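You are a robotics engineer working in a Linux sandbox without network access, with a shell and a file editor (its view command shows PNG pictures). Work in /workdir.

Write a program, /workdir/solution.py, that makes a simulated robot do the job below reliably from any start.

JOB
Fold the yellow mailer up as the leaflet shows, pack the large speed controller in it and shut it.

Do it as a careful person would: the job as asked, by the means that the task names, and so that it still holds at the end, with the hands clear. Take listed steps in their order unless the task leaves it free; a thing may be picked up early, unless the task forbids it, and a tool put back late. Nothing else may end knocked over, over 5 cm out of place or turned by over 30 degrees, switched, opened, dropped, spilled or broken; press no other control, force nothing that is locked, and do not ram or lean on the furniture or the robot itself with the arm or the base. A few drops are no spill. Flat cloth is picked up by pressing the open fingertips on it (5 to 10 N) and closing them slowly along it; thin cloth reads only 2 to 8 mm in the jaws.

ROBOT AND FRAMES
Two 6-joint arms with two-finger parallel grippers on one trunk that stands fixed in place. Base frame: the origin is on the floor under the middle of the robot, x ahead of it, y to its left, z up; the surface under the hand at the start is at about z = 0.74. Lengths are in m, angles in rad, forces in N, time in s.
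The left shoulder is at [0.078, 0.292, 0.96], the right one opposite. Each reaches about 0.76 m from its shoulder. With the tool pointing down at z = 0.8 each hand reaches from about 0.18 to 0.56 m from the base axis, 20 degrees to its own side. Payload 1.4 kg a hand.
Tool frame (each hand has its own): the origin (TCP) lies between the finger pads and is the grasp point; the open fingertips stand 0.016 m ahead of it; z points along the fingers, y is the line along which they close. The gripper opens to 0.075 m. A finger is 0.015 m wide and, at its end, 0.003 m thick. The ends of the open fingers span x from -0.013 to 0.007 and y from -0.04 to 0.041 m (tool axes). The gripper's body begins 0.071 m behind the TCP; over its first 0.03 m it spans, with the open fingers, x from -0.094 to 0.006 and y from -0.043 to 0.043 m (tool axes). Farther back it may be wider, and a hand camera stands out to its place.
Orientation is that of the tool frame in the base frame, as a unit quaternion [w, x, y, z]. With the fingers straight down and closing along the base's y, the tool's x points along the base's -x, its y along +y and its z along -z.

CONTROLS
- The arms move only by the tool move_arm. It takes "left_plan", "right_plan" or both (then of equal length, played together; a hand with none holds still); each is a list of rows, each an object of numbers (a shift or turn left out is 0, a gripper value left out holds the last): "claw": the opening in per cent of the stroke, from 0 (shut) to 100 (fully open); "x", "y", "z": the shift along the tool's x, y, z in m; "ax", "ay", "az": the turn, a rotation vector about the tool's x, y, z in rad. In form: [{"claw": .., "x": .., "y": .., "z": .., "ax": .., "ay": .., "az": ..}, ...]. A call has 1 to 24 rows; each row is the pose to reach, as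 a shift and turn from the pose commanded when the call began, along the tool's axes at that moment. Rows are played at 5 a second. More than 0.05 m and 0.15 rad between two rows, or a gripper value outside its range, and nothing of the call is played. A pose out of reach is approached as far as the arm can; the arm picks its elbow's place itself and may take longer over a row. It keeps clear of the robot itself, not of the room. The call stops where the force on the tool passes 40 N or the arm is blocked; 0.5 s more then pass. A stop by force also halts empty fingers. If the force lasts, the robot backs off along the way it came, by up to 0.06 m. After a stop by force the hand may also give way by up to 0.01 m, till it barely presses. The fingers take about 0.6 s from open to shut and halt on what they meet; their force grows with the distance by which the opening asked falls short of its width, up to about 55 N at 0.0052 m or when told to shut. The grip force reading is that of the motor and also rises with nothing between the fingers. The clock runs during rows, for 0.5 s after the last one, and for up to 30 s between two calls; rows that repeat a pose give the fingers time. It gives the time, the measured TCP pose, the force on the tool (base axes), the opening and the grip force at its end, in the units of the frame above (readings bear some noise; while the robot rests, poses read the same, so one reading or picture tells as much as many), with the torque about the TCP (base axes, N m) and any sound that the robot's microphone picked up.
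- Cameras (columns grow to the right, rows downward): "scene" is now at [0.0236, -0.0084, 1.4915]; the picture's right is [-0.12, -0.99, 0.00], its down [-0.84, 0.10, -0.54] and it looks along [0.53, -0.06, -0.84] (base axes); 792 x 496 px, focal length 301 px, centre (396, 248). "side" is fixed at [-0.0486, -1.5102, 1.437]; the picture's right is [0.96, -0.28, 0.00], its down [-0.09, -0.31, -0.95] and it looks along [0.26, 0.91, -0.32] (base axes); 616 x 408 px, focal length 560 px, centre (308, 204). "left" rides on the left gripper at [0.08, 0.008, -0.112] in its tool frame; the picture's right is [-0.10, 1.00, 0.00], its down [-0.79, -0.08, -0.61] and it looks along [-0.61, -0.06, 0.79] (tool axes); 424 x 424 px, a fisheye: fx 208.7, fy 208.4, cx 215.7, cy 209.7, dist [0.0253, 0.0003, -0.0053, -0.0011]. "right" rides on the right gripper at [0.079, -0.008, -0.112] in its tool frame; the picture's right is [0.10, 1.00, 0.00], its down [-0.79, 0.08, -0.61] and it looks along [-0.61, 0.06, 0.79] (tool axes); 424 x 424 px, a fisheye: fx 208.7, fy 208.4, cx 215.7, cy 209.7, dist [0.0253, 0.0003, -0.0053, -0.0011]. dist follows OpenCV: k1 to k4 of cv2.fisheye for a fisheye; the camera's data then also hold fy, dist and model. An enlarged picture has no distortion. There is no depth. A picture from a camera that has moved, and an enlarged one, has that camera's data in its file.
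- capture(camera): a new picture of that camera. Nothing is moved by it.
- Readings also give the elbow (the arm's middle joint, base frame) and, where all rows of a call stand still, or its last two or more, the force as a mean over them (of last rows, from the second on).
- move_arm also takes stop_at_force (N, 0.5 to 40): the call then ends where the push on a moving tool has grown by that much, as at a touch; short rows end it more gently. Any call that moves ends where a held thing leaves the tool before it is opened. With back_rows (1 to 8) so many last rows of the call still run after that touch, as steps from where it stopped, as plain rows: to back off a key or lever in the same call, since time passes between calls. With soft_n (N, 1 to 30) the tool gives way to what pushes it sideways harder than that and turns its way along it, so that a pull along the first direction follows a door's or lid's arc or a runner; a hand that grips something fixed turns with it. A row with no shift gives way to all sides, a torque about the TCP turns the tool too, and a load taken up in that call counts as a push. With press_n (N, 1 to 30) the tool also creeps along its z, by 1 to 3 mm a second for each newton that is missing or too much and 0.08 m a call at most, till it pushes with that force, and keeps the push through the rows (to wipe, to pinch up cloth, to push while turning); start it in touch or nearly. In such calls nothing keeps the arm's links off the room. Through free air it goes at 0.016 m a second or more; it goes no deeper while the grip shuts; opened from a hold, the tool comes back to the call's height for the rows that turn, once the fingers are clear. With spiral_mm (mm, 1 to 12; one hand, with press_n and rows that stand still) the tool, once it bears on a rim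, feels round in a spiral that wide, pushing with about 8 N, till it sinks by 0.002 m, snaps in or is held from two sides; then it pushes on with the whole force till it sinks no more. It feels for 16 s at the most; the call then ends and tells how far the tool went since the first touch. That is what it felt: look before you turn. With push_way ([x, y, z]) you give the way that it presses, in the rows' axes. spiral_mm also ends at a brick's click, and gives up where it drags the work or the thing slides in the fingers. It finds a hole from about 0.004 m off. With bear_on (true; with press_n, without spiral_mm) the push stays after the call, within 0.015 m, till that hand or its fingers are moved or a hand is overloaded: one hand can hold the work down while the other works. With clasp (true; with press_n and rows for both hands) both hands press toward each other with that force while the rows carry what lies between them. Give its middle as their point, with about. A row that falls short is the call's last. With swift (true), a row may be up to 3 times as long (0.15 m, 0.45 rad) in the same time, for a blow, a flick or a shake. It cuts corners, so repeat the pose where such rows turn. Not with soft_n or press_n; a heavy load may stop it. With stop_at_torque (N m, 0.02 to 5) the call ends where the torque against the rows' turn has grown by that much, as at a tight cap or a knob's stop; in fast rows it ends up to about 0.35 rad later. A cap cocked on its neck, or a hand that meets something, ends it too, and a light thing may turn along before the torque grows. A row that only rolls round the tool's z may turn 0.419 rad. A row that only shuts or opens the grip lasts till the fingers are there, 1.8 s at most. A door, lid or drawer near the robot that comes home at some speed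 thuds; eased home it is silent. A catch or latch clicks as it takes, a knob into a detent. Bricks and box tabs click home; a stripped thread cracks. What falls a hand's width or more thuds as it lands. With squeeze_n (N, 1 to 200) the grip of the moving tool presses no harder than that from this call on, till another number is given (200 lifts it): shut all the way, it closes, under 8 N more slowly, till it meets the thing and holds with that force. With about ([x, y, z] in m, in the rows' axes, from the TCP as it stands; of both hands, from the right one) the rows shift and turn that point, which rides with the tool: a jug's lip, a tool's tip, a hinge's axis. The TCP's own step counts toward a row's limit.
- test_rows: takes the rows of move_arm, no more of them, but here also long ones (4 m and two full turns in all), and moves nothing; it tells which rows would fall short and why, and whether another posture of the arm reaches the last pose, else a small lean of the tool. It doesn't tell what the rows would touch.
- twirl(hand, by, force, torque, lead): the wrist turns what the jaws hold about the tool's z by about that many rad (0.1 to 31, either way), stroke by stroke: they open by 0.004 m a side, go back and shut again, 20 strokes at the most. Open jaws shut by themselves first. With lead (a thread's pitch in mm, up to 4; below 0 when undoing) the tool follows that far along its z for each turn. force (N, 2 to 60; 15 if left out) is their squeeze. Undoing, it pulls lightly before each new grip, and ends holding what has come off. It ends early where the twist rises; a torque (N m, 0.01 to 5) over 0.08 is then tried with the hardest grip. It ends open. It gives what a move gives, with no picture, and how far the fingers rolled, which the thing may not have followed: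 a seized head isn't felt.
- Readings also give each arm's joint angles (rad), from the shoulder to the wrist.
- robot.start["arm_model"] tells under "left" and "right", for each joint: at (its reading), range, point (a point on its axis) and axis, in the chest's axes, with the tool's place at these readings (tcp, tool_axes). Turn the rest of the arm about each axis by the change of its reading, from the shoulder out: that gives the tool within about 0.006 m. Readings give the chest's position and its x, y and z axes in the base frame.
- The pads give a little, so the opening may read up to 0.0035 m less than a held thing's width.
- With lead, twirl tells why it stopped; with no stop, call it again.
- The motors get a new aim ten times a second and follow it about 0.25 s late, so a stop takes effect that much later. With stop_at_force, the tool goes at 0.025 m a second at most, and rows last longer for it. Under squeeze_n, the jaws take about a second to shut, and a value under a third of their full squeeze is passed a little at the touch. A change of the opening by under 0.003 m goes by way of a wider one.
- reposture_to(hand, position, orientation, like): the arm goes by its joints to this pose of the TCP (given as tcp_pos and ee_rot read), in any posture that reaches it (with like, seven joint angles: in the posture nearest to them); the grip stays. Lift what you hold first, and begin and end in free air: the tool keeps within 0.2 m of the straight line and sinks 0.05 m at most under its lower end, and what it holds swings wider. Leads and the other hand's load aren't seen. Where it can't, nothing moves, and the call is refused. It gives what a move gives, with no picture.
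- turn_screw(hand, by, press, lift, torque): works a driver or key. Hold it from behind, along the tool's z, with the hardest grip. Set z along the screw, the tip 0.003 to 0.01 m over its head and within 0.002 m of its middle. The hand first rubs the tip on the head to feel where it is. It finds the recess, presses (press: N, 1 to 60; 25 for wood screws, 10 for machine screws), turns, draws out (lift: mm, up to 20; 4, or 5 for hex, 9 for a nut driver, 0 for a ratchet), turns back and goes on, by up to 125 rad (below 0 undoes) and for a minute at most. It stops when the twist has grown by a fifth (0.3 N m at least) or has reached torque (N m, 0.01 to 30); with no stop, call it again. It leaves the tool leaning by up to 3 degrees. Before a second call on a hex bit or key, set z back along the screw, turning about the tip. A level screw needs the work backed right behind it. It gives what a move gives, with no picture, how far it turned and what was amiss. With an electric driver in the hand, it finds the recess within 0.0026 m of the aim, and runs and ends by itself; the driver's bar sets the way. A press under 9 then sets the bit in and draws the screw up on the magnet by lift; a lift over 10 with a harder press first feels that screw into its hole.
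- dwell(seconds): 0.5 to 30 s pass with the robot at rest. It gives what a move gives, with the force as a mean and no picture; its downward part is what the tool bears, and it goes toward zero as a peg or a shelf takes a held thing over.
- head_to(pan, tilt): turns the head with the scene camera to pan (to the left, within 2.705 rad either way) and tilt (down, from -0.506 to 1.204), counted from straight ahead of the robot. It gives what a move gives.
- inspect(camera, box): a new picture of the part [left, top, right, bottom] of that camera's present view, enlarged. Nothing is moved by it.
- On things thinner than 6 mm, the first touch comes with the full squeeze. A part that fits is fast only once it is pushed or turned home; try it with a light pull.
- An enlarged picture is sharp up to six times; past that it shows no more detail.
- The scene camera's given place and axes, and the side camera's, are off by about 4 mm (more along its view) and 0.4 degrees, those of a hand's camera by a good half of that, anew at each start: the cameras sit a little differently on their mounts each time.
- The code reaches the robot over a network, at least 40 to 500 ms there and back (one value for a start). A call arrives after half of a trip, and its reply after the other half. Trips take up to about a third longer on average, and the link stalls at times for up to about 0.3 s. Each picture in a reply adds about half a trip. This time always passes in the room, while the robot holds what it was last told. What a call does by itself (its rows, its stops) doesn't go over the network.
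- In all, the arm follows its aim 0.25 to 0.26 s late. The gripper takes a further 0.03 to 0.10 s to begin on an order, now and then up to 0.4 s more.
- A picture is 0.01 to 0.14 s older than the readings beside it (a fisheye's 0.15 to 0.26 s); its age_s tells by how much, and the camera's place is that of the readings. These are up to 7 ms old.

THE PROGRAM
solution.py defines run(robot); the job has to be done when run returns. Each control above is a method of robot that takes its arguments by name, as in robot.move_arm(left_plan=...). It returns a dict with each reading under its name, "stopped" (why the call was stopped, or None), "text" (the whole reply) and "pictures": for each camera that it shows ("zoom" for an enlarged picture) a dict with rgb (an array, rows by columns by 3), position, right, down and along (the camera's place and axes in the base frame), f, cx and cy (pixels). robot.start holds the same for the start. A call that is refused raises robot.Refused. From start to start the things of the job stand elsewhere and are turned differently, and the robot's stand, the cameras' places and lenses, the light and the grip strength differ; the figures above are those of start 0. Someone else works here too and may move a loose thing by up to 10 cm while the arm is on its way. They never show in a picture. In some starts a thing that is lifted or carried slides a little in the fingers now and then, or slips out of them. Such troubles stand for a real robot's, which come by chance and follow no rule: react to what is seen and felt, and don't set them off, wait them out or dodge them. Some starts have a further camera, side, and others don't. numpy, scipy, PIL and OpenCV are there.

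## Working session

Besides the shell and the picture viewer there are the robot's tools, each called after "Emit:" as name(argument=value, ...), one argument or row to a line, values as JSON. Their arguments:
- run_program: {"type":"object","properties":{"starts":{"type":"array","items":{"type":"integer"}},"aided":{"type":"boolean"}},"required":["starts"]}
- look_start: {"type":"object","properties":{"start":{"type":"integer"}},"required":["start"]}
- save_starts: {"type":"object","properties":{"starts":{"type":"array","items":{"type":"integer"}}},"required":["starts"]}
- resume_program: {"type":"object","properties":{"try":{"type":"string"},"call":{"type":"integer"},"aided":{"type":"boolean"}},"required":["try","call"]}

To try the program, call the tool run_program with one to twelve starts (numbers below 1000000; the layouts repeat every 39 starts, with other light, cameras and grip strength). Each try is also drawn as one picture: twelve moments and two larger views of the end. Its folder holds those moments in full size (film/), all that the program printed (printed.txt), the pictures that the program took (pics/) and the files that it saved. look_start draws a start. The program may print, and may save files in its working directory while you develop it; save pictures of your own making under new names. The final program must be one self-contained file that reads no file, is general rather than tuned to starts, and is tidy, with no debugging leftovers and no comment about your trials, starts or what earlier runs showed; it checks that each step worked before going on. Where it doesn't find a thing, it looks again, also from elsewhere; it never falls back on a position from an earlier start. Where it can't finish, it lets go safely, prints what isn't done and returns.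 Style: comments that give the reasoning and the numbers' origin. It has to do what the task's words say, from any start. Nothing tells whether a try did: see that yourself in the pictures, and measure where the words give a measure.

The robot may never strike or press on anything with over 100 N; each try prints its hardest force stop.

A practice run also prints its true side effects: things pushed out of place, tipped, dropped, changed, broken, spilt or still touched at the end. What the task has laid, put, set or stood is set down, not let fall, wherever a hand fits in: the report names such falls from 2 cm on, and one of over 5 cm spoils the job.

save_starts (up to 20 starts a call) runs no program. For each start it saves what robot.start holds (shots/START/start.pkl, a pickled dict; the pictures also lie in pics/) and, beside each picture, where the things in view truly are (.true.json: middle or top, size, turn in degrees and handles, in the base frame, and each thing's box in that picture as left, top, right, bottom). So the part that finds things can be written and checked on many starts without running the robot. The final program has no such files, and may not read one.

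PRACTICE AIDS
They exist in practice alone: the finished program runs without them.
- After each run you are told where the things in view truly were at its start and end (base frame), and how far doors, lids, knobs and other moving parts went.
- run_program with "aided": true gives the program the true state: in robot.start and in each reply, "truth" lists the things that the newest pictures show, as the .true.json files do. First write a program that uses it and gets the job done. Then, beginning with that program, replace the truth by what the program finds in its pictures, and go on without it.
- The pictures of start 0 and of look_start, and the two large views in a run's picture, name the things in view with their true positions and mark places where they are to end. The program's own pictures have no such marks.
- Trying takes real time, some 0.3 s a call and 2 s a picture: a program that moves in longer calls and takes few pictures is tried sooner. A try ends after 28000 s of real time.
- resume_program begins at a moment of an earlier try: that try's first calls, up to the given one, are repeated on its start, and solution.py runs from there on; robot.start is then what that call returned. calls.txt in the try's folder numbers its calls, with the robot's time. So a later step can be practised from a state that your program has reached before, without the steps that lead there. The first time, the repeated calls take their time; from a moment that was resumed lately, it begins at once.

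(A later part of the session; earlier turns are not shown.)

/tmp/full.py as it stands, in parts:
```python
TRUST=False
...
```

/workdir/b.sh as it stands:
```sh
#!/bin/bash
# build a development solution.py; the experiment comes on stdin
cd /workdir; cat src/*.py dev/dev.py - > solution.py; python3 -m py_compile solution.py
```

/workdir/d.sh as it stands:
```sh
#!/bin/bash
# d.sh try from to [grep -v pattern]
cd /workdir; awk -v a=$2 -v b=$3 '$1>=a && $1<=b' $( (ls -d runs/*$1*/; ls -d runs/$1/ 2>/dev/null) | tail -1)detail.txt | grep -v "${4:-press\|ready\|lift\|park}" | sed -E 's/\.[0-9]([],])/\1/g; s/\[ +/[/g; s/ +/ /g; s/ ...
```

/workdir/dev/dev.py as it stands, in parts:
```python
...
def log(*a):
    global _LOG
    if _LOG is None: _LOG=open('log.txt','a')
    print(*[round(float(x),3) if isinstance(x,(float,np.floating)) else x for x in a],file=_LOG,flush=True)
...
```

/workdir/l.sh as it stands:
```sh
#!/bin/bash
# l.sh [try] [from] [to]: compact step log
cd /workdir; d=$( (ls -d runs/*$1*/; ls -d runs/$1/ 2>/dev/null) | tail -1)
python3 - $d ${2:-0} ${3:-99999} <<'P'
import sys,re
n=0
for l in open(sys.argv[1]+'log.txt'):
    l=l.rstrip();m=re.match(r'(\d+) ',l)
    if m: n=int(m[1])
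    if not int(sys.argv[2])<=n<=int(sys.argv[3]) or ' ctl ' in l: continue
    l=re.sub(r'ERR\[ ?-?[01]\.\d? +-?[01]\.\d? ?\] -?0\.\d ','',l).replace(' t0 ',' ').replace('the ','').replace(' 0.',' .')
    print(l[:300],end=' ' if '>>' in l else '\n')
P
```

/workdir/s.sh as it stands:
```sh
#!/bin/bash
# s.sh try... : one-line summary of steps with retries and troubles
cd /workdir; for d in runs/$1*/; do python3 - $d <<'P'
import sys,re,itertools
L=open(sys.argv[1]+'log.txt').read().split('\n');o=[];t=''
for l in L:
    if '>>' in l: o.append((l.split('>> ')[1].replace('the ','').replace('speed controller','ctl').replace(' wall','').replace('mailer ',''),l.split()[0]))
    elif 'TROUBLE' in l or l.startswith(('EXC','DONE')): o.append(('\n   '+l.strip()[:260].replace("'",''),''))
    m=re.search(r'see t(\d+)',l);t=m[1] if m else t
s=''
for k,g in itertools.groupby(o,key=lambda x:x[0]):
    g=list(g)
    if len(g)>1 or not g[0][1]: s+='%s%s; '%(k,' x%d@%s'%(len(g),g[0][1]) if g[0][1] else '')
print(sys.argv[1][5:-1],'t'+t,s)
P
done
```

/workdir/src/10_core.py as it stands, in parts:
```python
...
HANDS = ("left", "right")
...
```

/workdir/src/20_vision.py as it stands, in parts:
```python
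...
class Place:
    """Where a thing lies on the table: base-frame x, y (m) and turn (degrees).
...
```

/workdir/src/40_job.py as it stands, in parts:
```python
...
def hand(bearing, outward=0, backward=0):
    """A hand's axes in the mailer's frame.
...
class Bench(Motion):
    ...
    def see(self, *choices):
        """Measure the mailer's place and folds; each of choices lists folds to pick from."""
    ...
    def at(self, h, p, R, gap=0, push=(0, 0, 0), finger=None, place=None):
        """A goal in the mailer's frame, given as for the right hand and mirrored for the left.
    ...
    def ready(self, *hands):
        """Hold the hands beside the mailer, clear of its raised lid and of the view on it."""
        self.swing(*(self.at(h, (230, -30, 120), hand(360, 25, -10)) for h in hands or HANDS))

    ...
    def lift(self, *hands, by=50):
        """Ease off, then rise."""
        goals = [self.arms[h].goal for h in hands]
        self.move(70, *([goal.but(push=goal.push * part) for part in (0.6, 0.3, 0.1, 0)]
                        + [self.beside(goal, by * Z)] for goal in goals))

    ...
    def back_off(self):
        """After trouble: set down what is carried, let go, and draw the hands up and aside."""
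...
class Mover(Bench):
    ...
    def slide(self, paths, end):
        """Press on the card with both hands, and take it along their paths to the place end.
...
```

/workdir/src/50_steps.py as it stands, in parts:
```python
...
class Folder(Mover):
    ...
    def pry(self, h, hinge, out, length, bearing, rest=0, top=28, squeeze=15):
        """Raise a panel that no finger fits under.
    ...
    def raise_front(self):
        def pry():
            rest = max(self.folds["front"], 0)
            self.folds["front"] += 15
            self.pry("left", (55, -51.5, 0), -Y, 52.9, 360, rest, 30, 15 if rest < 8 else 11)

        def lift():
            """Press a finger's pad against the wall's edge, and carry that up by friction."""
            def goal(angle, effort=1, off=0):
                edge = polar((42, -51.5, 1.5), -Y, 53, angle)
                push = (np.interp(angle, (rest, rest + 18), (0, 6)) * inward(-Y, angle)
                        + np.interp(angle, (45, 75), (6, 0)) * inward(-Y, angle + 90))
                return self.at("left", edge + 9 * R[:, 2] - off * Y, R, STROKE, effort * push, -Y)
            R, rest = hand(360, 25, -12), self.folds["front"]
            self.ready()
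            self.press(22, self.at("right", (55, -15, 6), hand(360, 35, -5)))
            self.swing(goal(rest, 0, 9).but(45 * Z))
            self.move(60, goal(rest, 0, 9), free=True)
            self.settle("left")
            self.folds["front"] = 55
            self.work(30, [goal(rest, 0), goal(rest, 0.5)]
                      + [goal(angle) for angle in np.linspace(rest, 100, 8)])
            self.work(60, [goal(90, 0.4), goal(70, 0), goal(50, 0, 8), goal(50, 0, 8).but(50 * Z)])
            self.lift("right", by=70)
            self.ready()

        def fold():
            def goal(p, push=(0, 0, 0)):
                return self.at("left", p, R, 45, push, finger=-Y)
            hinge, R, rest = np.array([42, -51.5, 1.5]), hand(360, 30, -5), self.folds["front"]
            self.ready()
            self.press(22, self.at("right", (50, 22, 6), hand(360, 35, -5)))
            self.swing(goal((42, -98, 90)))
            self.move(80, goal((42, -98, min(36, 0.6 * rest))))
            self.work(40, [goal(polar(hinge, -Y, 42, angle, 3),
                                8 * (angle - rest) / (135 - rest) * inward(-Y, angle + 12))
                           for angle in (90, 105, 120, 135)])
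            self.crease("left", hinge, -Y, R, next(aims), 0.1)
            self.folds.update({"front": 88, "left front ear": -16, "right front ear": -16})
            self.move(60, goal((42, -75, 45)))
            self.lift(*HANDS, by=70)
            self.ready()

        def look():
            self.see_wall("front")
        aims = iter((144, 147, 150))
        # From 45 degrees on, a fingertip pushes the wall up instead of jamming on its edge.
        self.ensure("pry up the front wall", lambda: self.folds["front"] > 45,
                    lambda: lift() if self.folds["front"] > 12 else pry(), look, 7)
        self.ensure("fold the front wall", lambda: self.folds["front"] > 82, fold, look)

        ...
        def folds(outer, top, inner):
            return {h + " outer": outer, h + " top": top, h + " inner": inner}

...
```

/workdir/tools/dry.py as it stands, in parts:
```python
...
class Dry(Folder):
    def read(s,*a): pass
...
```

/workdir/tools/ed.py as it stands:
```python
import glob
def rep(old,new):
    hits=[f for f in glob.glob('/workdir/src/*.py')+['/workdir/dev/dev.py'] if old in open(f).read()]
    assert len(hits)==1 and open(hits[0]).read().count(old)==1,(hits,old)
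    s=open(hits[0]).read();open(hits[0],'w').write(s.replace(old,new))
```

Emit:
run_program(
  starts=[0,2,8,17,23,34],
  aided=true,
)

```text
start 0: the program ran to its end; ended at 438 s after 184 calls; force stops 0; side effects: none; picture: runs/088_start0/film.png
truly, at the start (base frame, m): yellow mailer middle [0.349, 0.117, 0.741], turned -29.0 degrees; large speed controller middle [0.391, -0.152, 0.758], turned 13.0 degrees; yellow mailer inside top [0.351, 0.121, 0.743], turned -29.0 degrees; orange lead middle [0.27, -0.465, 0.743]; orange plug middle [0.267, -0.348, 0.746], turned 0.0 degrees; blue lead middle [0.325, -0.465, 0.743]; blue plug middle [0.322, -0.348, 0.746], turned 0.0 degrees; red lead middle [0.215, -0.465, 0.743]; red plug middle [0.212, -0.351, 0.746], turned 0.0 degrees; yellow mailer left outer wall middle [0.253, 0.171, 0.741], turned to -0.0 degrees (shut 90.0, open 0.0); yellow mailer left back ear middle [0.298, 0.234, 0.741], turned to 0.0 degrees (shut 90.0, open 0.0); yellow mailer left wall top middle [0.227, 0.186, 0.741], turned to -0.0 degrees (shut 90.0, open 0.0); yellow mailer left inner wall middle [0.202, 0.2, 0.741], turned to -0.0 degrees (shut 90.0, open 0.0); yellow mailer left front ear middle [0.223, 0.101, 0.741], turned to -0.0 degrees (shut 90.0, open 0.0); yellow mailer back wall middle [0.388, 0.185, 0.741], turned to -0.0 degrees (shut 90.0, open 0.0); orange plug middle [0.267, -0.581, 0.746], turned -180.0 degrees
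truly, at the end (base frame, m): yellow mailer middle [0.332, 0.068, 0.742], turned -86.0 degrees; large speed controller middle [0.57, -0.085, 0.758], turned 10.0 degrees; yellow mailer inside top [0.336, 0.068, 0.743], turned -86.0 degrees; yellow mailer left inner wall middle [0.319, 0.236, 0.744], turned to 7.1 degrees (shut 90.0, open 0.0); yellow mailer right inner wall middle [0.345, -0.1, 0.746], turned to 9.8 degrees (shut 90.0, open 0.0); yellow mailer left wall top middle [0.321, 0.208, 0.742], turned to -1.2 degrees (shut 90.0, open 0.0); yellow mailer right wall top middle [0.342, -0.071, 0.742], turned to -0.3 degrees (shut 90.0, open 0.0); yellow mailer left outer wall middle [0.323, 0.178, 0.742], turned to 0.1 degrees (shut 90.0, open 0.0); yellow mailer right outer wall middle [0.34, -0.042, 0.742], turned to 0.0 degrees (shut 90.0, open 0.0); yellow mailer right front ear middle [0.263, -0.04, 0.742], turned to 0.4 degrees (shut 90.0, open 0.0); yellow mailer left back ear middle [0.394, 0.175, 0.758], turned to 2.8 degrees (shut 90.0, open 0.0); yellow mailer left front ear middle [0.247, 0.164, 0.742], turned to 1.1 degrees (shut 90.0, open 0.0); yellow mailer right back ear middle [0.411, -0.028, 0.757], turned to 0.0 degrees (shut 90.0, open 0.0); yellow mailer left lid wing middle [0.458, 0.169, 0.805], turned to 0.0 degrees (shut 90.0, open 0.0); blue plug middle [0.322, -0.348, 0.746], turned 0.0 degrees; orange plug middle [0.267, -0.348, 0.746], turned 0.0 degrees
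truly, parts that move: yellow mailer left outer wall turns from 90 (shut) to 0 (open) degrees: -0 at the start, -1.4 to 1.6 on the way, 0.1 at the end; yellow mailer left back ear turns from 90 (shut) to 0 (open) degrees: 0 at the start, 0 to 17.8 on the way, 2.8 at the end; yellow mailer left wall top turns from 90 (shut) to 0 (open) degrees: -0 at the start, -3.5 to 10.3 on the way, -1.2 at the end; yellow mailer left inner wall turns from 90 (shut) to 0 (open) degrees: -0 at the start, -0 to 24.7 on the way, 7.1 at the end; yellow mailer left front ear turns from 90 (shut) to 0 (open) degrees: -0 at the start, -0 to 1.6 on the way, 1.1 at the end; yellow mailer back wall turns from 90 (shut) to 0 (open) degrees: -0 at the start, -0 to 87.4 on the way, 37.4 at the end; yellow mailer left lid wing turns from 90 (shut) to 0 (open) degrees: 0 at the start, 0 to 0 on the way, 0 at the end; yellow mailer tuck flap turns from 90 (shut) to 0 (open) degrees: -0 at the start, -0 to 0.1 on the way, 0.1 at the end

start 2: the program ran to its end; ended at 372 s after 167 calls; force stops 0; side effects: none; picture: runs/088_start2/film.png
truly, at the start (base frame, m): yellow mailer middle [0.232, 0.086, 0.741], turned -88.0 degrees; large speed controller middle [0.405, -0.169, 0.758], turned 152.0 degrees; yellow mailer inside top [0.236, 0.086, 0.743], turned -88.0 degrees; yellow mailer left back ear middle [0.305, 0.191, 0.741], turned to 0.0 degrees (shut 90.0, open 0.0); yellow mailer left lid wing middle [0.384, 0.183, 0.741], turned to 0.0 degrees (shut 90.0, open 0.0); yellow mailer right inner wall middle [0.238, -0.082, 0.741], turned to 0.0 degrees (shut 90.0, open 0.0); yellow mailer right wall top middle [0.237, -0.054, 0.741], turned to -0.0 degrees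 (shut 90.0, open 0.0); yellow mailer right back ear middle [0.312, -0.013, 0.741], turned to 0.0 degrees (shut 90.0, open 0.0); yellow mailer left outer wall middle [0.228, 0.196, 0.741], turned to -0.0 degrees (shut 90.0, open 0.0); yellow mailer left wall top middle [0.227, 0.226, 0.741], turned to -0.0 degrees (shut 90.0, open 0.0); yellow mailer right outer wall middle [0.236, -0.024, 0.741], turned to -0.0 degrees (shut 90.0, open 0.0); blue plug middle [0.322, -0.248, 0.746], turned 0.0 degrees; yellow mailer left inner wall middle [0.226, 0.255, 0.741], turned to -0.0 degrees (shut 90.0, open 0.0); orange plug middle [0.267, -0.248, 0.746], turned 0.0 degrees; yellow mailer back wall middle [0.31, 0.089, 0.741], turned to -0.0 degrees (shut 90.0, open 0.0); yellow mailer lid middle [0.386, 0.092, 0.741], turned to -0.0 degrees (shut 90.0, open 0.0)
truly, at the end (base frame, m): yellow mailer middle [0.273, 0.065, 0.741], turned -91.0 degrees; large speed controller middle [0.559, -0.083, 0.758], turned -170.0 degrees; yellow mailer inside top [0.277, 0.065, 0.743], turned -91.0 degrees; blue plug middle [0.322, -0.248, 0.746], turned 0.0 degrees; yellow mailer right inner wall middle [0.271, -0.104, 0.745], turned to 8.9 degrees (shut 90.0, open 0.0); yellow mailer left inner wall middle [0.275, 0.233, 0.745], turned to 9.1 degrees (shut 90.0, open 0.0); orange plug middle [0.267, -0.248, 0.746], turned 0.0 degrees; yellow mailer right wall top middle [0.272, -0.075, 0.742], turned to -0.8 degrees (shut 90.0, open 0.0); yellow mailer left wall top middle [0.275, 0.205, 0.742], turned to -0.9 degrees (shut 90.0, open 0.0); red plug middle [0.212, -0.251, 0.746], turned 0.0 degrees; yellow mailer right back ear middle [0.344, -0.038, 0.756], turned to 0.0 degrees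 (shut 90.0, open 0.0); yellow mailer left back ear middle [0.346, 0.166, 0.757], turned to 0.7 degrees (shut 90.0, open 0.0); yellow mailer right outer wall middle [0.272, -0.045, 0.742], turned to 0.1 degrees (shut 90.0, open 0.0); yellow mailer right lid wing middle [0.407, -0.028, 0.804], turned to 0.0 degrees (shut 90.0, open 0.0); yellow mailer left outer wall middle [0.274, 0.175, 0.742], turned to 0.1 degrees (shut 90.0, open 0.0); yellow mailer left lid wing middle [0.409, 0.154, 0.804], turned to 0.1 degrees (shut 90.0, open 0.0)
truly, parts that move: yellow mailer left back ear turns from 90 (shut) to 0 (open) degrees: 0 at the start, 0 to 0.7 on the way, 0.7 at the end; yellow mailer left lid wing turns from 90 (shut) to 0 (open) degrees: 0 at the start, 0 to 0.1 on the way, 0.1 at the end; yellow mailer right inner wall turns from 90 (shut) to 0 (open) degrees: 0 at the start, 0 to 30.1 on the way, 8.9 at the end; yellow mailer right wall top turns from 90 (shut) to 0 (open) degrees: -0 at the start, -0.9 to 5.5 on the way, -0.8 at the end; yellow mailer right back ear turns from 90 (shut) to 0 (open) degrees: 0 at the start, 0 to 0 on the way, 0 at the end; yellow mailer left outer wall turns from 90 (shut) to 0 (open) degrees: -0 at the start, -0.3 to 0.1 on the way, 0.1 at the end; yellow mailer left wall top turns from 90 (shut) to 0 (open) degrees: -0 at the start, -0.9 to 8.9 on the way, -0.9 at the end; yellow mailer right outer wall turns from 90 (shut) to 0 (open) degrees: -0 at the start, -0.3 to 0.1 on the way, 0.1 at the end

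start 8: the program ran to its end; ended at 534 s after 234 calls; force stops 2, the hardest at 40 N; side effects: none; picture: runs/088_start8/film.png
truly, at the start (base frame, m): yellow mailer middle [0.416, 0.102, 0.741], turned 126.0 degrees; large speed controller middle [0.479, -0.162, 0.758], turned 62.0 degrees; yellow mailer inside top [0.412, 0.1, 0.743], turned 126.0 degrees; yellow mailer right outer wall middle [0.351, 0.192, 0.741], turned to -0.0 degrees (shut 90.0, open 0.0); yellow mailer right wall top middle [0.334, 0.216, 0.741], turned to -0.0 degrees (shut 90.0, open 0.0); blue lead middle [0.325, -0.465, 0.743]; yellow mailer right inner wall middle [0.317, 0.239, 0.741], turned to -0.0 degrees (shut 90.0, open 0.0); yellow mailer right back ear middle [0.294, 0.141, 0.741], turned to 0.0 degrees (shut 90.0, open 0.0); blue plug middle [0.322, -0.581, 0.746], turned 180.0 degrees; yellow mailer right front ear middle [0.418, 0.23, 0.741], turned to -0.0 degrees (shut 90.0, open 0.0); orange lead middle [0.27, -0.465, 0.743]; orange plug middle [0.267, -0.581, 0.746], turned 180.0 degrees; red lead middle [0.215, -0.465, 0.743]; yellow mailer back wall middle [0.352, 0.057, 0.741], turned to -0.0 degrees (shut 90.0, open 0.0); yellow mailer front wall middle [0.479, 0.147, 0.741], turned to 0.0 degrees (shut 90.0, open 0.0); red plug middle [0.212, -0.579, 0.746], turned 180.0 degrees
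truly, at the end (base frame, m): yellow mailer middle [0.328, 0.07, 0.742], turned -89.0 degrees; large speed controller middle [0.581, -0.225, 0.758], turned 9.0 degrees; yellow mailer inside top [0.332, 0.07, 0.743], turned -89.0 degrees; yellow mailer right inner wall middle [0.329, -0.099, 0.745], turned to 8.8 degrees (shut 90.0, open 0.0); yellow mailer left inner wall middle [0.326, 0.238, 0.744], turned to 6.8 degrees (shut 90.0, open 0.0); yellow mailer right wall top middle [0.329, -0.07, 0.742], turned to -0.6 degrees (shut 90.0, open 0.0); yellow mailer left wall top middle [0.327, 0.209, 0.742], turned to -0.7 degrees (shut 90.0, open 0.0); yellow mailer left outer wall middle [0.327, 0.18, 0.742], turned to 0.1 degrees (shut 90.0, open 0.0); yellow mailer right outer wall middle [0.329, -0.04, 0.742], turned to 0.0 degrees (shut 90.0, open 0.0); yellow mailer left back ear middle [0.397, 0.172, 0.759], turned to 5.3 degrees (shut 90.0, open 0.0); yellow mailer right front ear middle [0.252, -0.033, 0.742], turned to 0.3 degrees (shut 90.0, open 0.0); yellow mailer right back ear middle [0.4, -0.032, 0.757], turned to 0.6 degrees (shut 90.0, open 0.0); yellow mailer left front ear middle [0.25, 0.171, 0.742], turned to 1.0 degrees (shut 90.0, open 0.0); yellow mailer left lid wing middle [0.46, 0.162, 0.806], turned to 0.6 degrees (shut 90.0, open 0.0); blue plug middle [0.322, -0.349, 0.746], turned 0.0 degrees; yellow mailer right lid wing middle [0.462, -0.02, 0.806], turned to 0.5 degrees (shut 90.0, open 0.0)
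truly, parts that move: yellow mailer right outer wall turns from 90 (shut) to 0 (open) degrees: -0 at the start, -0.2 to 0.1 on the way, 0 at the end; yellow mailer right wall top turns from 90 (shut) to 0 (open) degrees: -0 at the start, -0.6 to 11.3 on the way, -0.6 at the end; yellow mailer right inner wall turns from 90 (shut) to 0 (open) degrees: -0 at the start, -0 to 25.3 on the way, 8.8 at the end; yellow mailer right back ear turns from 90 (shut) to 0 (open) degrees: 0 at the start, 0 to 0.7 on the way, 0.6 at the end; yellow mailer right front ear turns from 90 (shut) to 0 (open) degrees: -0 at the start, -0 to 0.3 on the way, 0.3 at the end; yellow mailer back wall turns from 90 (shut) to 0 (open) degrees: -0 at the start, -0.1 to 87.4 on the way, 37.9 at the end; yellow mailer front wall turns from 90 (shut) to 0 (open) degrees: 0 at the start, -0.6 to 0.3 on the way, 0.2 at the end; yellow mailer left outer wall turns from 90 (shut) to 0 (open) degrees: -0 at the start, -0.2 to 0.2 on the way, 0.1 at the end

start 17: the program ran to its end; ended at 449 s after 199 calls; force stops 0; side effects: none; picture: runs/088_start17/film.png
truly, at the start (base frame, m): yellow mailer middle [0.384, 0.1, 0.741], turned -49.0 degrees; large speed controller middle [0.225, -0.045, 0.758], turned -85.0 degrees; yellow mailer inside top [0.387, 0.103, 0.743], turned -49.0 degrees; yellow mailer left back ear middle [0.374, 0.228, 0.741], turned to 0.0 degrees (shut 90.0, open 0.0); yellow mailer left lid wing middle [0.441, 0.271, 0.741], turned to 0.0 degrees (shut 90.0, open 0.0); yellow mailer left wall top middle [0.292, 0.206, 0.741], turned to -0.0 degrees (shut 90.0, open 0.0); yellow mailer left inner wall middle [0.273, 0.228, 0.741], turned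 to -0.0 degrees (shut 90.0, open 0.0); yellow mailer left outer wall middle [0.311, 0.183, 0.741], turned to -0.0 degrees (shut 90.0, open 0.0); yellow mailer front wall middle [0.325, 0.049, 0.741], turned to 0.0 degrees (shut 90.0, open 0.0); yellow mailer right front ear middle [0.393, -0.027, 0.741], turned to -0.0 degrees (shut 90.0, open 0.0); yellow mailer back wall middle [0.443, 0.152, 0.741], turned to -0.0 degrees (shut 90.0, open 0.0); yellow mailer lid middle [0.5, 0.202, 0.741], turned to -0.0 degrees (shut 90.0, open 0.0); yellow mailer left front ear middle [0.259, 0.127, 0.741], turned to -0.0 degrees (shut 90.0, open 0.0); yellow mailer right outer wall middle [0.456, 0.017, 0.741], turned to -0.0 degrees (shut 90.0, open 0.0); yellow mailer tuck flap middle [0.555, 0.249, 0.741], turned to -0.0 degrees (shut 90.0, open 0.0); yellow mailer right wall top middle [0.475, -0.005, 0.741], turned to -0.0 degrees (shut 90.0, open 0.0)
truly, at the end (base frame, m): yellow mailer middle [0.328, 0.063, 0.742], turned -92.0 degrees; large speed controller middle [0.579, -0.213, 0.758], turned -81.0 degrees; yellow mailer inside top [0.332, 0.063, 0.743], turned -92.0 degrees; yellow mailer right inner wall middle [0.323, -0.106, 0.745], turned to 9.0 degrees (shut 90.0, open 0.0); yellow mailer left inner wall middle [0.334, 0.232, 0.745], turned to 7.4 degrees (shut 90.0, open 0.0); yellow mailer left wall top middle [0.333, 0.203, 0.742], turned to -0.6 degrees (shut 90.0, open 0.0); yellow mailer right wall top middle [0.323, -0.077, 0.742], turned to -0.7 degrees (shut 90.0, open 0.0); yellow mailer left outer wall middle [0.332, 0.173, 0.742], turned to 0.1 degrees (shut 90.0, open 0.0); yellow mailer right outer wall middle [0.324, -0.047, 0.742], turned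 to 0.0 degrees (shut 90.0, open 0.0); yellow mailer left front ear middle [0.255, 0.168, 0.742], turned to 1.0 degrees (shut 90.0, open 0.0); yellow mailer right back ear middle [0.396, -0.042, 0.757], turned to 0.0 degrees (shut 90.0, open 0.0); yellow mailer left back ear middle [0.403, 0.163, 0.757], turned to 0.0 degrees (shut 90.0, open 0.0); yellow mailer right front ear middle [0.248, -0.037, 0.742], turned to 0.0 degrees (shut 90.0, open 0.0); blue plug middle [0.322, -0.348, 0.746], turned 0.0 degrees; yellow mailer right lid wing middle [0.459, -0.032, 0.805], turned to 0.0 degrees (shut 90.0, open 0.0); orange plug middle [0.267, -0.348, 0.746], turned 0.0 degrees
truly, parts that move: yellow mailer left back ear turns from 90 (shut) to 0 (open) degrees: 0 at the start, 0 to 0.2 on the way, 0 at the end; yellow mailer left lid wing turns from 90 (shut) to 0 (open) degrees: 0 at the start, 0 to 0.1 on the way, 0 at the end; yellow mailer left wall top turns from 90 (shut) to 0 (open) degrees: -0 at the start, -0.6 to 10.8 on the way, -0.6 at the end; yellow mailer left inner wall turns from 90 (shut) to 0 (open) degrees: -0 at the start, -0 to 26.6 on the way, 7.4 at the end; yellow mailer left outer wall turns from 90 (shut) to 0 (open) degrees: -0 at the start, -0.2 to 0.1 on the way, 0.1 at the end; yellow mailer front wall turns from 90 (shut) to 0 (open) degrees: 0 at the start, 0 to 0.4 on the way, 0.4 at the end; yellow mailer right front ear turns from 90 (shut) to 0 (open) degrees: -0 at the start, -0 to -0 on the way, 0 at the end; yellow mailer back wall turns from 90 (shut) to 0 (open) degrees: -0 at the start, -0 to 87.1 on the way, 37.4 at the end

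start 23: the program ran to its end; ended at 526 s after 235 calls; force stops 0; side effects: none; picture: runs/088_start23/film.png
truly, at the start (base frame, m): yellow mailer middle [0.326, 0.329, 0.741], turned -105.0 degrees; large speed controller middle [0.286, -0.036, 0.758], turned -164.0 degrees; yellow mailer inside top [0.33, 0.328, 0.743], turned -105.0 degrees; yellow mailer right inner wall middle [0.281, 0.166, 0.741], turned to -0.0 degrees (shut 90.0, open 0.0); yellow mailer right wall top middle [0.289, 0.194, 0.741], turned to -0.0 degrees (shut 90.0, open 0.0); yellow mailer right outer wall middle [0.297, 0.223, 0.741], turned to -0.0 degrees (shut 90.0, open 0.0); yellow mailer front wall middle [0.251, 0.349, 0.741], turned to 0.0 degrees (shut 90.0, open 0.0); yellow mailer right back ear middle [0.373, 0.21, 0.741], turned to 0.0 degrees (shut 90.0, open 0.0); yellow mailer right front ear middle [0.225, 0.251, 0.741], turned to -0.0 degrees (shut 90.0, open 0.0); yellow mailer left front ear middle [0.279, 0.448, 0.741], turned to -0.0 degrees (shut 90.0, open 0.0); yellow mailer left outer wall middle [0.355, 0.435, 0.741], turned to -0.0 degrees (shut 90.0, open 0.0); yellow mailer back wall middle [0.401, 0.308, 0.741], turned to -0.0 degrees (shut 90.0, open 0.0); yellow mailer left wall top middle [0.363, 0.463, 0.741], turned to -0.0 degrees (shut 90.0, open 0.0); orange plug middle [0.267, -0.199, 0.746], turned 0.0 degrees; yellow mailer right lid wing middle [0.451, 0.2, 0.741], turned to 0.0 degrees (shut 90.0, open 0.0); red plug middle [0.212, -0.201, 0.746], turned 0.0 degrees
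truly, at the end (base frame, m): yellow mailer middle [0.308, 0.083, 0.741], turned -103.0 degrees; large speed controller middle [0.564, -0.076, 0.758], turned 99.0 degrees; yellow mailer inside top [0.312, 0.082, 0.743], turned -103.0 degrees; blue plug middle [0.322, -0.199, 0.746], turned 0.0 degrees; orange plug middle [0.267, -0.199, 0.746], turned 0.0 degrees; yellow mailer left inner wall middle [0.347, 0.247, 0.745], turned to 7.5 degrees (shut 90.0, open 0.0); yellow mailer right inner wall middle [0.269, -0.081, 0.745], turned to 8.2 degrees (shut 90.0, open 0.0); red plug middle [0.212, -0.201, 0.746], turned 0.0 degrees; yellow mailer right wall top middle [0.275, -0.053, 0.742], turned to -1.0 degrees (shut 90.0, open 0.0); yellow mailer left wall top middle [0.34, 0.219, 0.742], turned to -0.6 degrees (shut 90.0, open 0.0); yellow mailer right back ear middle [0.354, -0.033, 0.756], turned to 0.0 degrees (shut 90.0, open 0.0); yellow mailer right lid wing middle [0.419, -0.037, 0.802], turned to 0.0 degrees (shut 90.0, open 0.0); yellow mailer right outer wall middle [0.282, -0.024, 0.742], turned to 0.1 degrees (shut 90.0, open 0.0); yellow mailer left outer wall middle [0.333, 0.19, 0.742], turned to 0.1 degrees (shut 90.0, open 0.0); yellow mailer left front ear middle [0.257, 0.2, 0.742], turned to 0.8 degrees (shut 90.0, open 0.0); blue lead middle [0.325, -0.315, 0.743]
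truly, parts that move: yellow mailer right inner wall turns from 90 (shut) to 0 (open) degrees: -0 at the start, -0 to 31 on the way, 8.2 at the end; yellow mailer right wall top turns from 90 (shut) to 0 (open) degrees: -0 at the start, -1.2 to 4.3 on the way, -1 at the end; yellow mailer right outer wall turns from 90 (shut) to 0 (open) degrees: -0 at the start, -0.3 to 0.4 on the way, 0.1 at the end; yellow mailer front wall turns from 90 (shut) to 0 (open) degrees: 0 at the start, 0 to 0.5 on the way, 0.5 at the end; yellow mailer right back ear turns from 90 (shut) to 0 (open) degrees: 0 at the start, 0 to 0 on the way, 0 at the end; yellow mailer right front ear turns from 90 (shut) to 0 (open) degrees: -0 at the start, -0 to 0.3 on the way, 0.3 at the end; yellow mailer left front ear turns from 90 (shut) to 0 (open) degrees: -0 at the start, -0 to 0.9 on the way, 0.8 at the end; yellow mailer left outer wall turns from 90 (shut) to 0 (open) degrees: -0 at the start, -1.2 to 0.4 on the way, 0.1 at the end

start 34: the program ran to its end; ended at 566 s after 272 calls; force stops 2, the hardest at 40 N; side effects: none; picture: runs/088_start34/film.png
truly, at the start (base frame, m): yellow mailer middle [0.444, 0.002, 0.741], turned -111.0 degrees; large speed controller middle [0.657, -0.182, 0.758], turned 132.0 degrees; yellow mailer inside top [0.448, 0.001, 0.743], turned -111.0 degrees; yellow mailer left front ear middle [0.408, 0.125, 0.741], turned to -0.0 degrees (shut 90.0, open 0.0); yellow mailer front wall middle [0.372, 0.029, 0.741], turned to 0.0 degrees (shut 90.0, open 0.0); yellow mailer left outer wall middle [0.483, 0.105, 0.741], turned to -0.0 degrees (shut 90.0, open 0.0); yellow mailer right front ear middle [0.337, -0.067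, 0.741], turned to -0.0 degrees (shut 90.0, open 0.0); yellow mailer left wall top middle [0.493, 0.133, 0.741], turned to -0.0 degrees (shut 90.0, open 0.0); yellow mailer right inner wall middle [0.385, -0.156, 0.741], turned to -0.0 degrees (shut 90.0, open 0.0); yellow mailer left inner wall middle [0.504, 0.16, 0.741], turned to -0.0 degrees (shut 90.0, open 0.0); yellow mailer right wall top middle [0.395, -0.129, 0.741], turned to -0.0 degrees (shut 90.0, open 0.0); yellow mailer right outer wall middle [0.406, -0.101, 0.741], turned to -0.0 degrees (shut 90.0, open 0.0); yellow mailer left back ear middle [0.552, 0.071, 0.741], turned to 0.0 degrees (shut 90.0, open 0.0); yellow mailer back wall middle [0.518, -0.025, 0.741], turned to -0.0 degrees (shut 90.0, open 0.0); red plug middle [0.362, -0.351, 0.746], turned 0.0 degrees; yellow mailer right back ear middle [0.48, -0.12, 0.741], turned to 0.0 degrees (shut 90.0, open 0.0)
truly, at the end (base frame, m): yellow mailer middle [0.379, 0.057, 0.742], turned -114.0 degrees; large speed controller middle [0.587, -0.229, 0.758], turned 98.0 degrees; yellow mailer inside top [0.383, 0.055, 0.743], turned -114.0 degrees; yellow mailer right inner wall middle [0.311, -0.098, 0.745], turned to 8.4 degrees (shut 90.0, open 0.0); yellow mailer right wall top middle [0.323, -0.071, 0.742], turned to -0.6 degrees (shut 90.0, open 0.0); yellow mailer left front ear middle [0.367, 0.173, 0.766], turned to -12.3 degrees (shut 90.0, open 0.0); yellow mailer right back ear middle [0.404, -0.066, 0.756], turned to 0.0 degrees (shut 90.0, open 0.0); yellow mailer right outer wall middle [0.335, -0.044, 0.742], turned to 0.0 degrees (shut 90.0, open 0.0); yellow mailer right lid wing middle [0.467, -0.082, 0.801], turned to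 0.0 degrees (shut 90.0, open 0.0); yellow mailer right front ear middle [0.285, -0.013, 0.766], turned to -12.3 degrees (shut 90.0, open 0.0); yellow mailer left inner wall middle [0.447, 0.211, 0.744], turned to 6.0 degrees (shut 90.0, open 0.0); yellow mailer left wall top middle [0.436, 0.184, 0.742], turned to -0.7 degrees (shut 90.0, open 0.0); yellow mailer left outer wall middle [0.424, 0.157, 0.742], turned to 0.1 degrees (shut 90.0, open 0.0); red plug middle [0.362, -0.351, 0.746], turned 0.0 degrees; orange plug middle [0.417, -0.349, 0.746], turned 0.0 degrees; yellow mailer front wall middle [0.33, 0.078, 0.768], turned to 86.1 degrees (shut 90.0, open 0.0)
truly, parts that move: yellow mailer left front ear turns from 90 (shut) to 0 (open) degrees: -0 at the start, -27.9 to 1.4 on the way, -12.3 at the end; yellow mailer front wall turns from 90 (shut) to 0 (open) degrees: 0 at the start, 0 to 146.6 on the way, 86.1 at the end; yellow mailer left outer wall turns from 90 (shut) to 0 (open) degrees: -0 at the start, -0.2 to 1.2 on the way, 0.1 at the end; yellow mailer right front ear turns from 90 (shut) to 0 (open) degrees: -0 at the start, -27.9 to 0.1 on the way, -12.3 at the end; yellow mailer left wall top turns from 90 (shut) to 0 (open) degrees: -0 at the start, -0.9 to 11.7 on the way, -0.7 at the end; yellow mailer right inner wall turns from 90 (shut) to 0 (open) degrees: -0 at the start, -0.1 to 30.4 on the way, 8.4 at the end; yellow mailer left inner wall turns from 90 (shut) to 0 (open) degrees: -0 at the start, -0 to 24.6 on the way, 6 at the end; yellow mailer right wall top turns from 90 (shut) to 0 (open) degrees: -0 at the start, -1.1 to 5 on the way, -0.6 at the end
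```

```bash
cd /workdir; ./s.sh 088; grep seen_lid runs/088*/log.txt
```

```text
088_start0 t437 slide on x4@147; 
   EXC [(experiment, 2150), (do_job, 1966), (shift, 2092), (shift, 1366), (ensure, 2114), (ensure, 1140)] Failed(could not slide the mailer on: it did not stay so); 
088_start17 t448 set ctl aside x2@24; slide on x4@163; 
   EXC [(experiment, 2150), (do_job, 1966), (shift, 2092), (shift, 1366), (ensure, 2114), (ensure, 1140)] Failed(could not slide the mailer on: it did not stay so); 
088_start2 t372 slide on x4@131; 
   EXC [(experiment, 2150), (do_job, 1966), (shift, 2092), (shift, 1366), (ensure, 2114), (ensure, 1140)] Failed(could not slide the mailer on: it did not stay so); 
088_start23 t525 slide into reach x3@52; loosen back x3@120; slide on x4@199; 
   EXC [(experiment, 2150), (do_job, 1966), (shift, 2092), (shift, 1366), (ensure, 2114), (ensure, 1140)] Failed(could not slide the mailer on: it did not stay so); 
088_start34 t566 slide on x2@145; pry up front x4@163; slide on x2@232; 
   TROUBLE [stroke, slide, move, follow, follow] Failed(stopped in row 6 (left hand): the force on the tool passed its; 
   TROUBLE [stroke, slide, move, follow, follow] Failed(stopped in row 9 (left hand): the force on the tool passed its; 
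   EXC [(experiment, 2150), (do_job, 1968), (shift, 2092), (shift, 1366), (ensure, 2114), (ensure, 1140)] Failed(could not slide the mailer on: stopped in row 9 (left hand): the force on the tool passed its limit at 40 N (the readings are from after ; 
088_start8 t533 
   TROUBLE [stroke, slide_blank, slide, move, follow, follow] Failed(stopped in row 4 (left hand): the force on the tool passed its; 
   TROUBLE [stroke, slide_blank, slide, move, follow, follow] Failed(stopped in row 12 (left hand): the force on the tool passed it; slide into reach x3@81; slide on x4@197; 
   EXC [(experiment, 2150), (do_job, 1966), (shift, 2092), (shift, 1366), (ensure, 2114), (ensure, 1140)] Failed(could not slide the mailer on: it did not stay so); 
```

```bash
cd /workdir; ./d.sh 088_start2 131 149 "ready\|press06\|lift"; ./d.sh 087_start2 132 145 "ready\|press06[78]\|lift";  ./l.sh 088_start34 163 232; ./d.sh 088_start34 174 200 "ready\|press"; ./d.sh 088_start8 51 58 XXX
```

```text
132 press086 lag[0 -3 -1] lag[-1 -1 1] L[-138,-29,50]f[-2,-2,1] R[136,-27,52]f[1,-2,2] m[0,-6,1] 
133 press087 lag[1 -1 1] lag[1 -1 -1] L[-137,-27,13]f[0,-1,3] R[139,-28,12]f[1,-1,2] m[0,-6,1] 
134 press089 lag[0 1 2] lag[-2 3 2] L[-138,-26,8]f[1,0,6] R[136,-24,7]f[-1,0,4] m[0,-6,2] lT=-0.2 rT=-0.2
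135 slide209 lag[-4 26 0] lag[1 29 0] L[-142,63,5]f[3,-5,6] R[138,60,5]f[0,-4,4] m[0,3,2] B=38
136 slide214 lag[-4 27 0] lag[2 28 0] m[0,2,2] -1 t0 
137 slide214 lag[-5 27 0] lag[3 27 -1] m[0,2,2] -1 t0 
141 press086 lag[0 -1 1] lag[0 1 0] L[-138,-27,51]f[-1,-1,2] R[137,-26,50]f[1,1,2] m[0,-6,2] 
142 press087 lag[1 0 0] lag[0 -1 0] L[-136,-27,12]f[0,0,2] R[137,-28,13]f[1,0,2] m[0,-6,2] 
143 press089 lag[1 1 3] lag[-2 2 2] L[-137,-26,8]f[1,0,6] R[136,-24,7]f[-1,1,5] m[0,-6,2] 
144 slide209 lag[-2 21 0] lag[2 19 -1] L[-141,63,5]f[1,-5,7] R[138,62,5]f[-1,-5,5] m[0,4,2] B=37
145 slide214 lag[-2 22 0] lag[2 20 -1] m[0,4,2] 
146 slide214 lag[-2 22 0] lag[3 20 -1] m[0,4,2] 
132 step499 lag[0 0 1] L[-158,183,98]f[3,-5,0] m[0,-4,1] -2 t0 B=39 lid=0.9
137 press067 lag[1 2 1] lag[-1 0 0] L[-117,-7,51]f[-2,-3,1] R[117,-10,51]f[2,-3,1] m[-1,-6,1] 
138 press068 lag[2 1 1] lag[-1 0 1] L[-116,-9,13]f[0,0,1] R[116,-10,14]f[1,-1,1] m[-1,-6,1] 
139 press070 lag[0 2 2] lag[-1 2 1] L[-117,-8,8]f[0,-1,6] R[117,-8,7]f[0,-1,5] m[-1,-6,1] 
140 slide179 lag[-2 2 2] lag[-1 8 1] L[-121,50,7]f[1,-7,9] R[115,54,7]f[1,-7,8] m[-3,49,1] B=36
141 slide184 lag[-1 3 2] lag[-1 9 1] m[-3,50,1] 
142 slide184 lag[-1 3 2] lag[-1 9 1] m[-3,50,1] 
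163 see t318 .363 .065 -91.8  t0
163 >> pry up front wall 175 see t342 .366 .064 -92.0 F=15 ERR[-0.2  .4] 1.0 t0
175 >> pry up front wall 188 see t376 .379 .058 -101.5 F=43 B=36 t0
188 >> pry up front wall 202 see t409 .386 .055 -107.4 F=37 lI=5 t0
202 >> pry up front wall 215 see t442 .396 .048 -116.4 F=56 t0
215 >> fold front wall 232 see t480 .397 .048 -116.6 F=85 lfe=-12 rI=6 rfe=-12 t0
232 >> slide mailer on 174 park077 lag[-2 1 -1] m[2,5,1] -1 t0 
180 lift497 lag[1 0 0] L[-39,-73,60]f[0,2,2]w74 m[1,3,1] -1 t0 
181 lift498 lag[-1 -1 -1] L[-40,-74,13]f[-1,-1,2]w74 m[1,3,1] -1 t0 
182 lift499 lag[0 0 0] L[-40,-73,14]f[0,-2,-2]w74 m[1,3,1] -1 t0 
183 lift501 lag[6 40 21] lag[1 1 2] L[-34,36,74]f[-2,-4,0]w74 R[56,-13,7]f[1,3,16] m[6,16,1] -10 t0 B=36 F=43
184 lift503 lag[-1 4 3] lag[2 3 2] L[-40,-50,95]f[1,0,-1]w74 R[56,-12,7]f[1,-1,19] m[6,16,1] -10 t0 
185 lift095 lag[0 5 1] L[-40,-51,95]f[0,0,-3]w74 R[54,-9,77]f[-1,0,-3] m[6,16,1] -10 t0 
193 lift497 lag[0 1 0] L[-39,-60,81]f[0,4,0]w75 m[1,3,1] 
194 lift498 lag[1 -3 0] L[-38,-63,36]f[0,0,1]w75 m[1,3,1] 
195 lift499 lag[1 -2 0] L[-39,-62,36]f[1,-2,1]w75 m[1,3,1] 
196 lift499 lag[1 0 0] L[-38,-60,37]f[1,-2,-1]w75 m[1,3,1] 
197 lift501 lag[4 48 25] lag[-1 0 2] L[-35,44,77]f[-1,-4,2]w75 R[54,-15,7]f[0,2,15] m[2,10,1] -6 t0 F=47
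198 lift503 lag[-2 2 0] lag[0 1 2] L[-42,-53,91]f[0,0,-3]w75 m[2,10,1] -6 t0 F=37
199 lift095 lag[-2 4 3] L[-42,-53,92]f[-1,1,-2]w75 R[53,-11,79]f[-1,0,-2] m[2,10,1] -6 t0 
53 press086 lag[-1 0 1] lag[2 2 -1] L[-75,-80,51]f[5,0,1] R[61,86,49]f[0,1,2] m[-2,-3,2] 
54 press087 lag[2 2 0] lag[0 1 0] L[-72,-77,12]f[1,-1,2] R[60,86,12]f[1,0,3] m[-2,-3,2] 
55 press089 lag[-2 -2 1] lag[0 -1 3] L[-76,-81,7]f[0,0,5] R[60,84,8]f[0,0,5] m[-2,-3,1] 
57 slide209 lag[-16 -12 -3] lag[-3 -1 2] L[79,-86,3]f[-6,-3,4] R[-4,114,7]f[8,3,10] m[-20,5,2] -337 t0 lbe=0.9
```

```bash
cd /workdir; PYTHONPATH=tools python3 - <<'P'
from ed import rep
def between(f,a,b,new):
    s=open(f).read();i=s.index(a);j=s.index(b,i);open(f,'w').write(s[:i]+new+s[j:])
between('src/50_steps.py','        def lift():','        def fold():','')
rep('''lambda: self.folds["front"] > 45,
                    lambda: lift() if self.folds["front"] > 12 else pry(), look, 7)''','''lambda: self.folds["front"] > 45, pry, look, 11)''')
P
cat >> tools/ed.py <<'P'
def between(f,a,b,new):
    s=open(f).read();i=s.index(a);j=s.index(b,i);open(f,'w').write(s[:i]+new+s[j:])
J,S='/workdir/src/40_job.py','/workdir/src/50_steps.py'
P
./b.sh <<'P'
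RESUME=("088_start2",131);TRUST=True
def experiment(j):
    for i,(b,o,k,x) in enumerate([(360,35,16,138),(360,35,4,138),(360,35,8,138),(360,30,0,138),(360,30,10,138),(360,38,-8,138),(375,35,12,138),(360,42,-16,138),(360,42,16,118),(330,35,4,138),(345,35,8,138),(360,22,0,138),(360,35,4,118)]):
        a=j.place;e=Place(a.x+(.05 if a.x<.31 else -.04),.065,-90)
        try:
            j.slide([[j.at(h,(x,-27,6),hand(b,o,k),place=p) for p in (a,e)] for h in HANDS],e);j.ready()
        except Failed as err: log('F',str(err)[:40]);j.back_off()
        j.see();log('RES',(b,o,k,x),'%.0f of %.0f'%(1000*(j.place.x-a.x),1000*(e.x-a.x)),'yaw %.0f'%(j.place.yaw))
P
```

```text
(no output)
```

Emit:
resume_program(
  try="088_start2",
  call=131,
  aided=true,
)

```text
start 2: the program ran to its end; ended at 452 s after 73 calls; force stops 1, the hardest at 40 N; side effects: none; picture: runs/089_start2/film.png
truly, at the start (base frame, m): yellow mailer middle [0.232, 0.086, 0.741], turned -88.0 degrees; large speed controller middle [0.405, -0.169, 0.758], turned 152.0 degrees; yellow mailer inside top [0.236, 0.086, 0.743], turned -88.0 degrees; yellow mailer left back ear middle [0.305, 0.191, 0.741], turned to 0.0 degrees (shut 90.0, open 0.0); yellow mailer left lid wing middle [0.384, 0.183, 0.741], turned to 0.0 degrees (shut 90.0, open 0.0); yellow mailer right inner wall middle [0.238, -0.082, 0.741], turned to 0.0 degrees (shut 90.0, open 0.0); yellow mailer right wall top middle [0.237, -0.054, 0.741], turned to -0.0 degrees (shut 90.0, open 0.0); yellow mailer right back ear middle [0.312, -0.013, 0.741], turned to 0.0 degrees (shut 90.0, open 0.0); yellow mailer left outer wall middle [0.228, 0.196, 0.741], turned to -0.0 degrees (shut 90.0, open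 0.0); yellow mailer left wall top middle [0.227, 0.226, 0.741], turned to -0.0 degrees (shut 90.0, open 0.0); yellow mailer right outer wall middle [0.236, -0.024, 0.741], turned to -0.0 degrees (shut 90.0, open 0.0); blue plug middle [0.322, -0.248, 0.746], turned 0.0 degrees; yellow mailer left inner wall middle [0.226, 0.255, 0.741], turned to -0.0 degrees (shut 90.0, open 0.0); orange plug middle [0.267, -0.248, 0.746], turned 0.0 degrees; yellow mailer back wall middle [0.31, 0.089, 0.741], turned to -0.0 degrees (shut 90.0, open 0.0); yellow mailer lid middle [0.386, 0.092, 0.741], turned to -0.0 degrees (shut 90.0, open 0.0)
truly, at the end (base frame, m): yellow mailer middle [0.302, 0.047, 0.742], turned -96.0 degrees; large speed controller middle [0.559, -0.083, 0.758], turned -170.0 degrees; yellow mailer inside top [0.306, 0.046, 0.743], turned -96.0 degrees; yellow mailer right inner wall middle [0.283, -0.121, 0.744], turned to 7.3 degrees (shut 90.0, open 0.0); yellow mailer right front ear middle [0.215, -0.047, 0.742], turned to 0.0 degrees (shut 90.0, open 0.0); yellow mailer right wall top middle [0.287, -0.092, 0.742], turned to -1.1 degrees (shut 90.0, open 0.0); yellow mailer right outer wall middle [0.29, -0.063, 0.742], turned to 0.1 degrees (shut 90.0, open 0.0); yellow mailer left inner wall middle [0.32, 0.214, 0.745], turned to 8.5 degrees (shut 90.0, open 0.0); red plug middle [0.212, -0.251, 0.746], turned 0.0 degrees; yellow mailer left wall top middle [0.317, 0.186, 0.742], turned to -1.2 degrees (shut 90.0, open 0.0); orange plug middle [0.267, -0.248, 0.746], turned 0.0 degrees; yellow mailer left front ear middle [0.237, 0.157, 0.742], turned to 1.0 degrees (shut 90.0, open 0.0); yellow mailer left outer wall middle [0.314, 0.156,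 0.742], turned to 0.1 degrees (shut 90.0, open 0.0); blue plug middle [0.322, -0.248, 0.746], turned 0.0 degrees; yellow mailer right back ear middle [0.362, -0.063, 0.756], turned to 0.0 degrees (shut 90.0, open 0.0); yellow mailer front wall middle [0.224, 0.055, 0.742], turned to 0.4 degrees (shut 90.0, open 0.0)
truly, parts that move: yellow mailer left back ear turns from 90 (shut) to 0 (open) degrees: 0 at the start, 0 to 0.8 on the way, 0.8 at the end; yellow mailer left lid wing turns from 90 (shut) to 0 (open) degrees: 0 at the start, 0 to 0.1 on the way, 0.1 at the end; yellow mailer right inner wall turns from 90 (shut) to 0 (open) degrees: 0 at the start, 0 to 30.1 on the way, 7.3 at the end; yellow mailer right wall top turns from 90 (shut) to 0 (open) degrees: -0 at the start, -2.6 to 5.5 on the way, -1.1 at the end; yellow mailer right back ear turns from 90 (shut) to 0 (open) degrees: 0 at the start, 0 to 0 on the way, 0 at the end; yellow mailer left outer wall turns from 90 (shut) to 0 (open) degrees: -0 at the start, -0.3 to 0.2 on the way, 0.1 at the end; yellow mailer left wall top turns from 90 (shut) to 0 (open) degrees: -0 at the start, -1.9 to 8.9 on the way, -1.2 at the end; yellow mailer right outer wall turns from 90 (shut) to 0 (open) degrees: -0 at the start, -0.5 to 0.2 on the way, 0.1 at the end
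```

```bash
cd /workdir; grep "^RES\|^F\|EXC" runs/089*/log.txt
```

```text
RES (360, 35, 16, 138) -12 of 50 yaw -90
RES (360, 35, 4, 138) 49 of 50 yaw -84
F stopped in row 6 (right hand): the force
RES (360, 35, 8, 138) 0 of -40 yaw -84
RES (360, 30, 0, 138) -34 of -40 yaw -94
RES (360, 30, 10, 138) 69 of 50 yaw -89
RES (360, 38, -8, 138) -24 of -40 yaw -96
RES (375, 35, 12, 138) -22 of -40 yaw -98
F a hand fell short
EXC [('experiment', 2134), ('back_off', 1125), ('ready', 1082), ('swing', 295), ('follow', 2115), ('follow', 353), ('play', 396)] Failed('a hand fell short')
```

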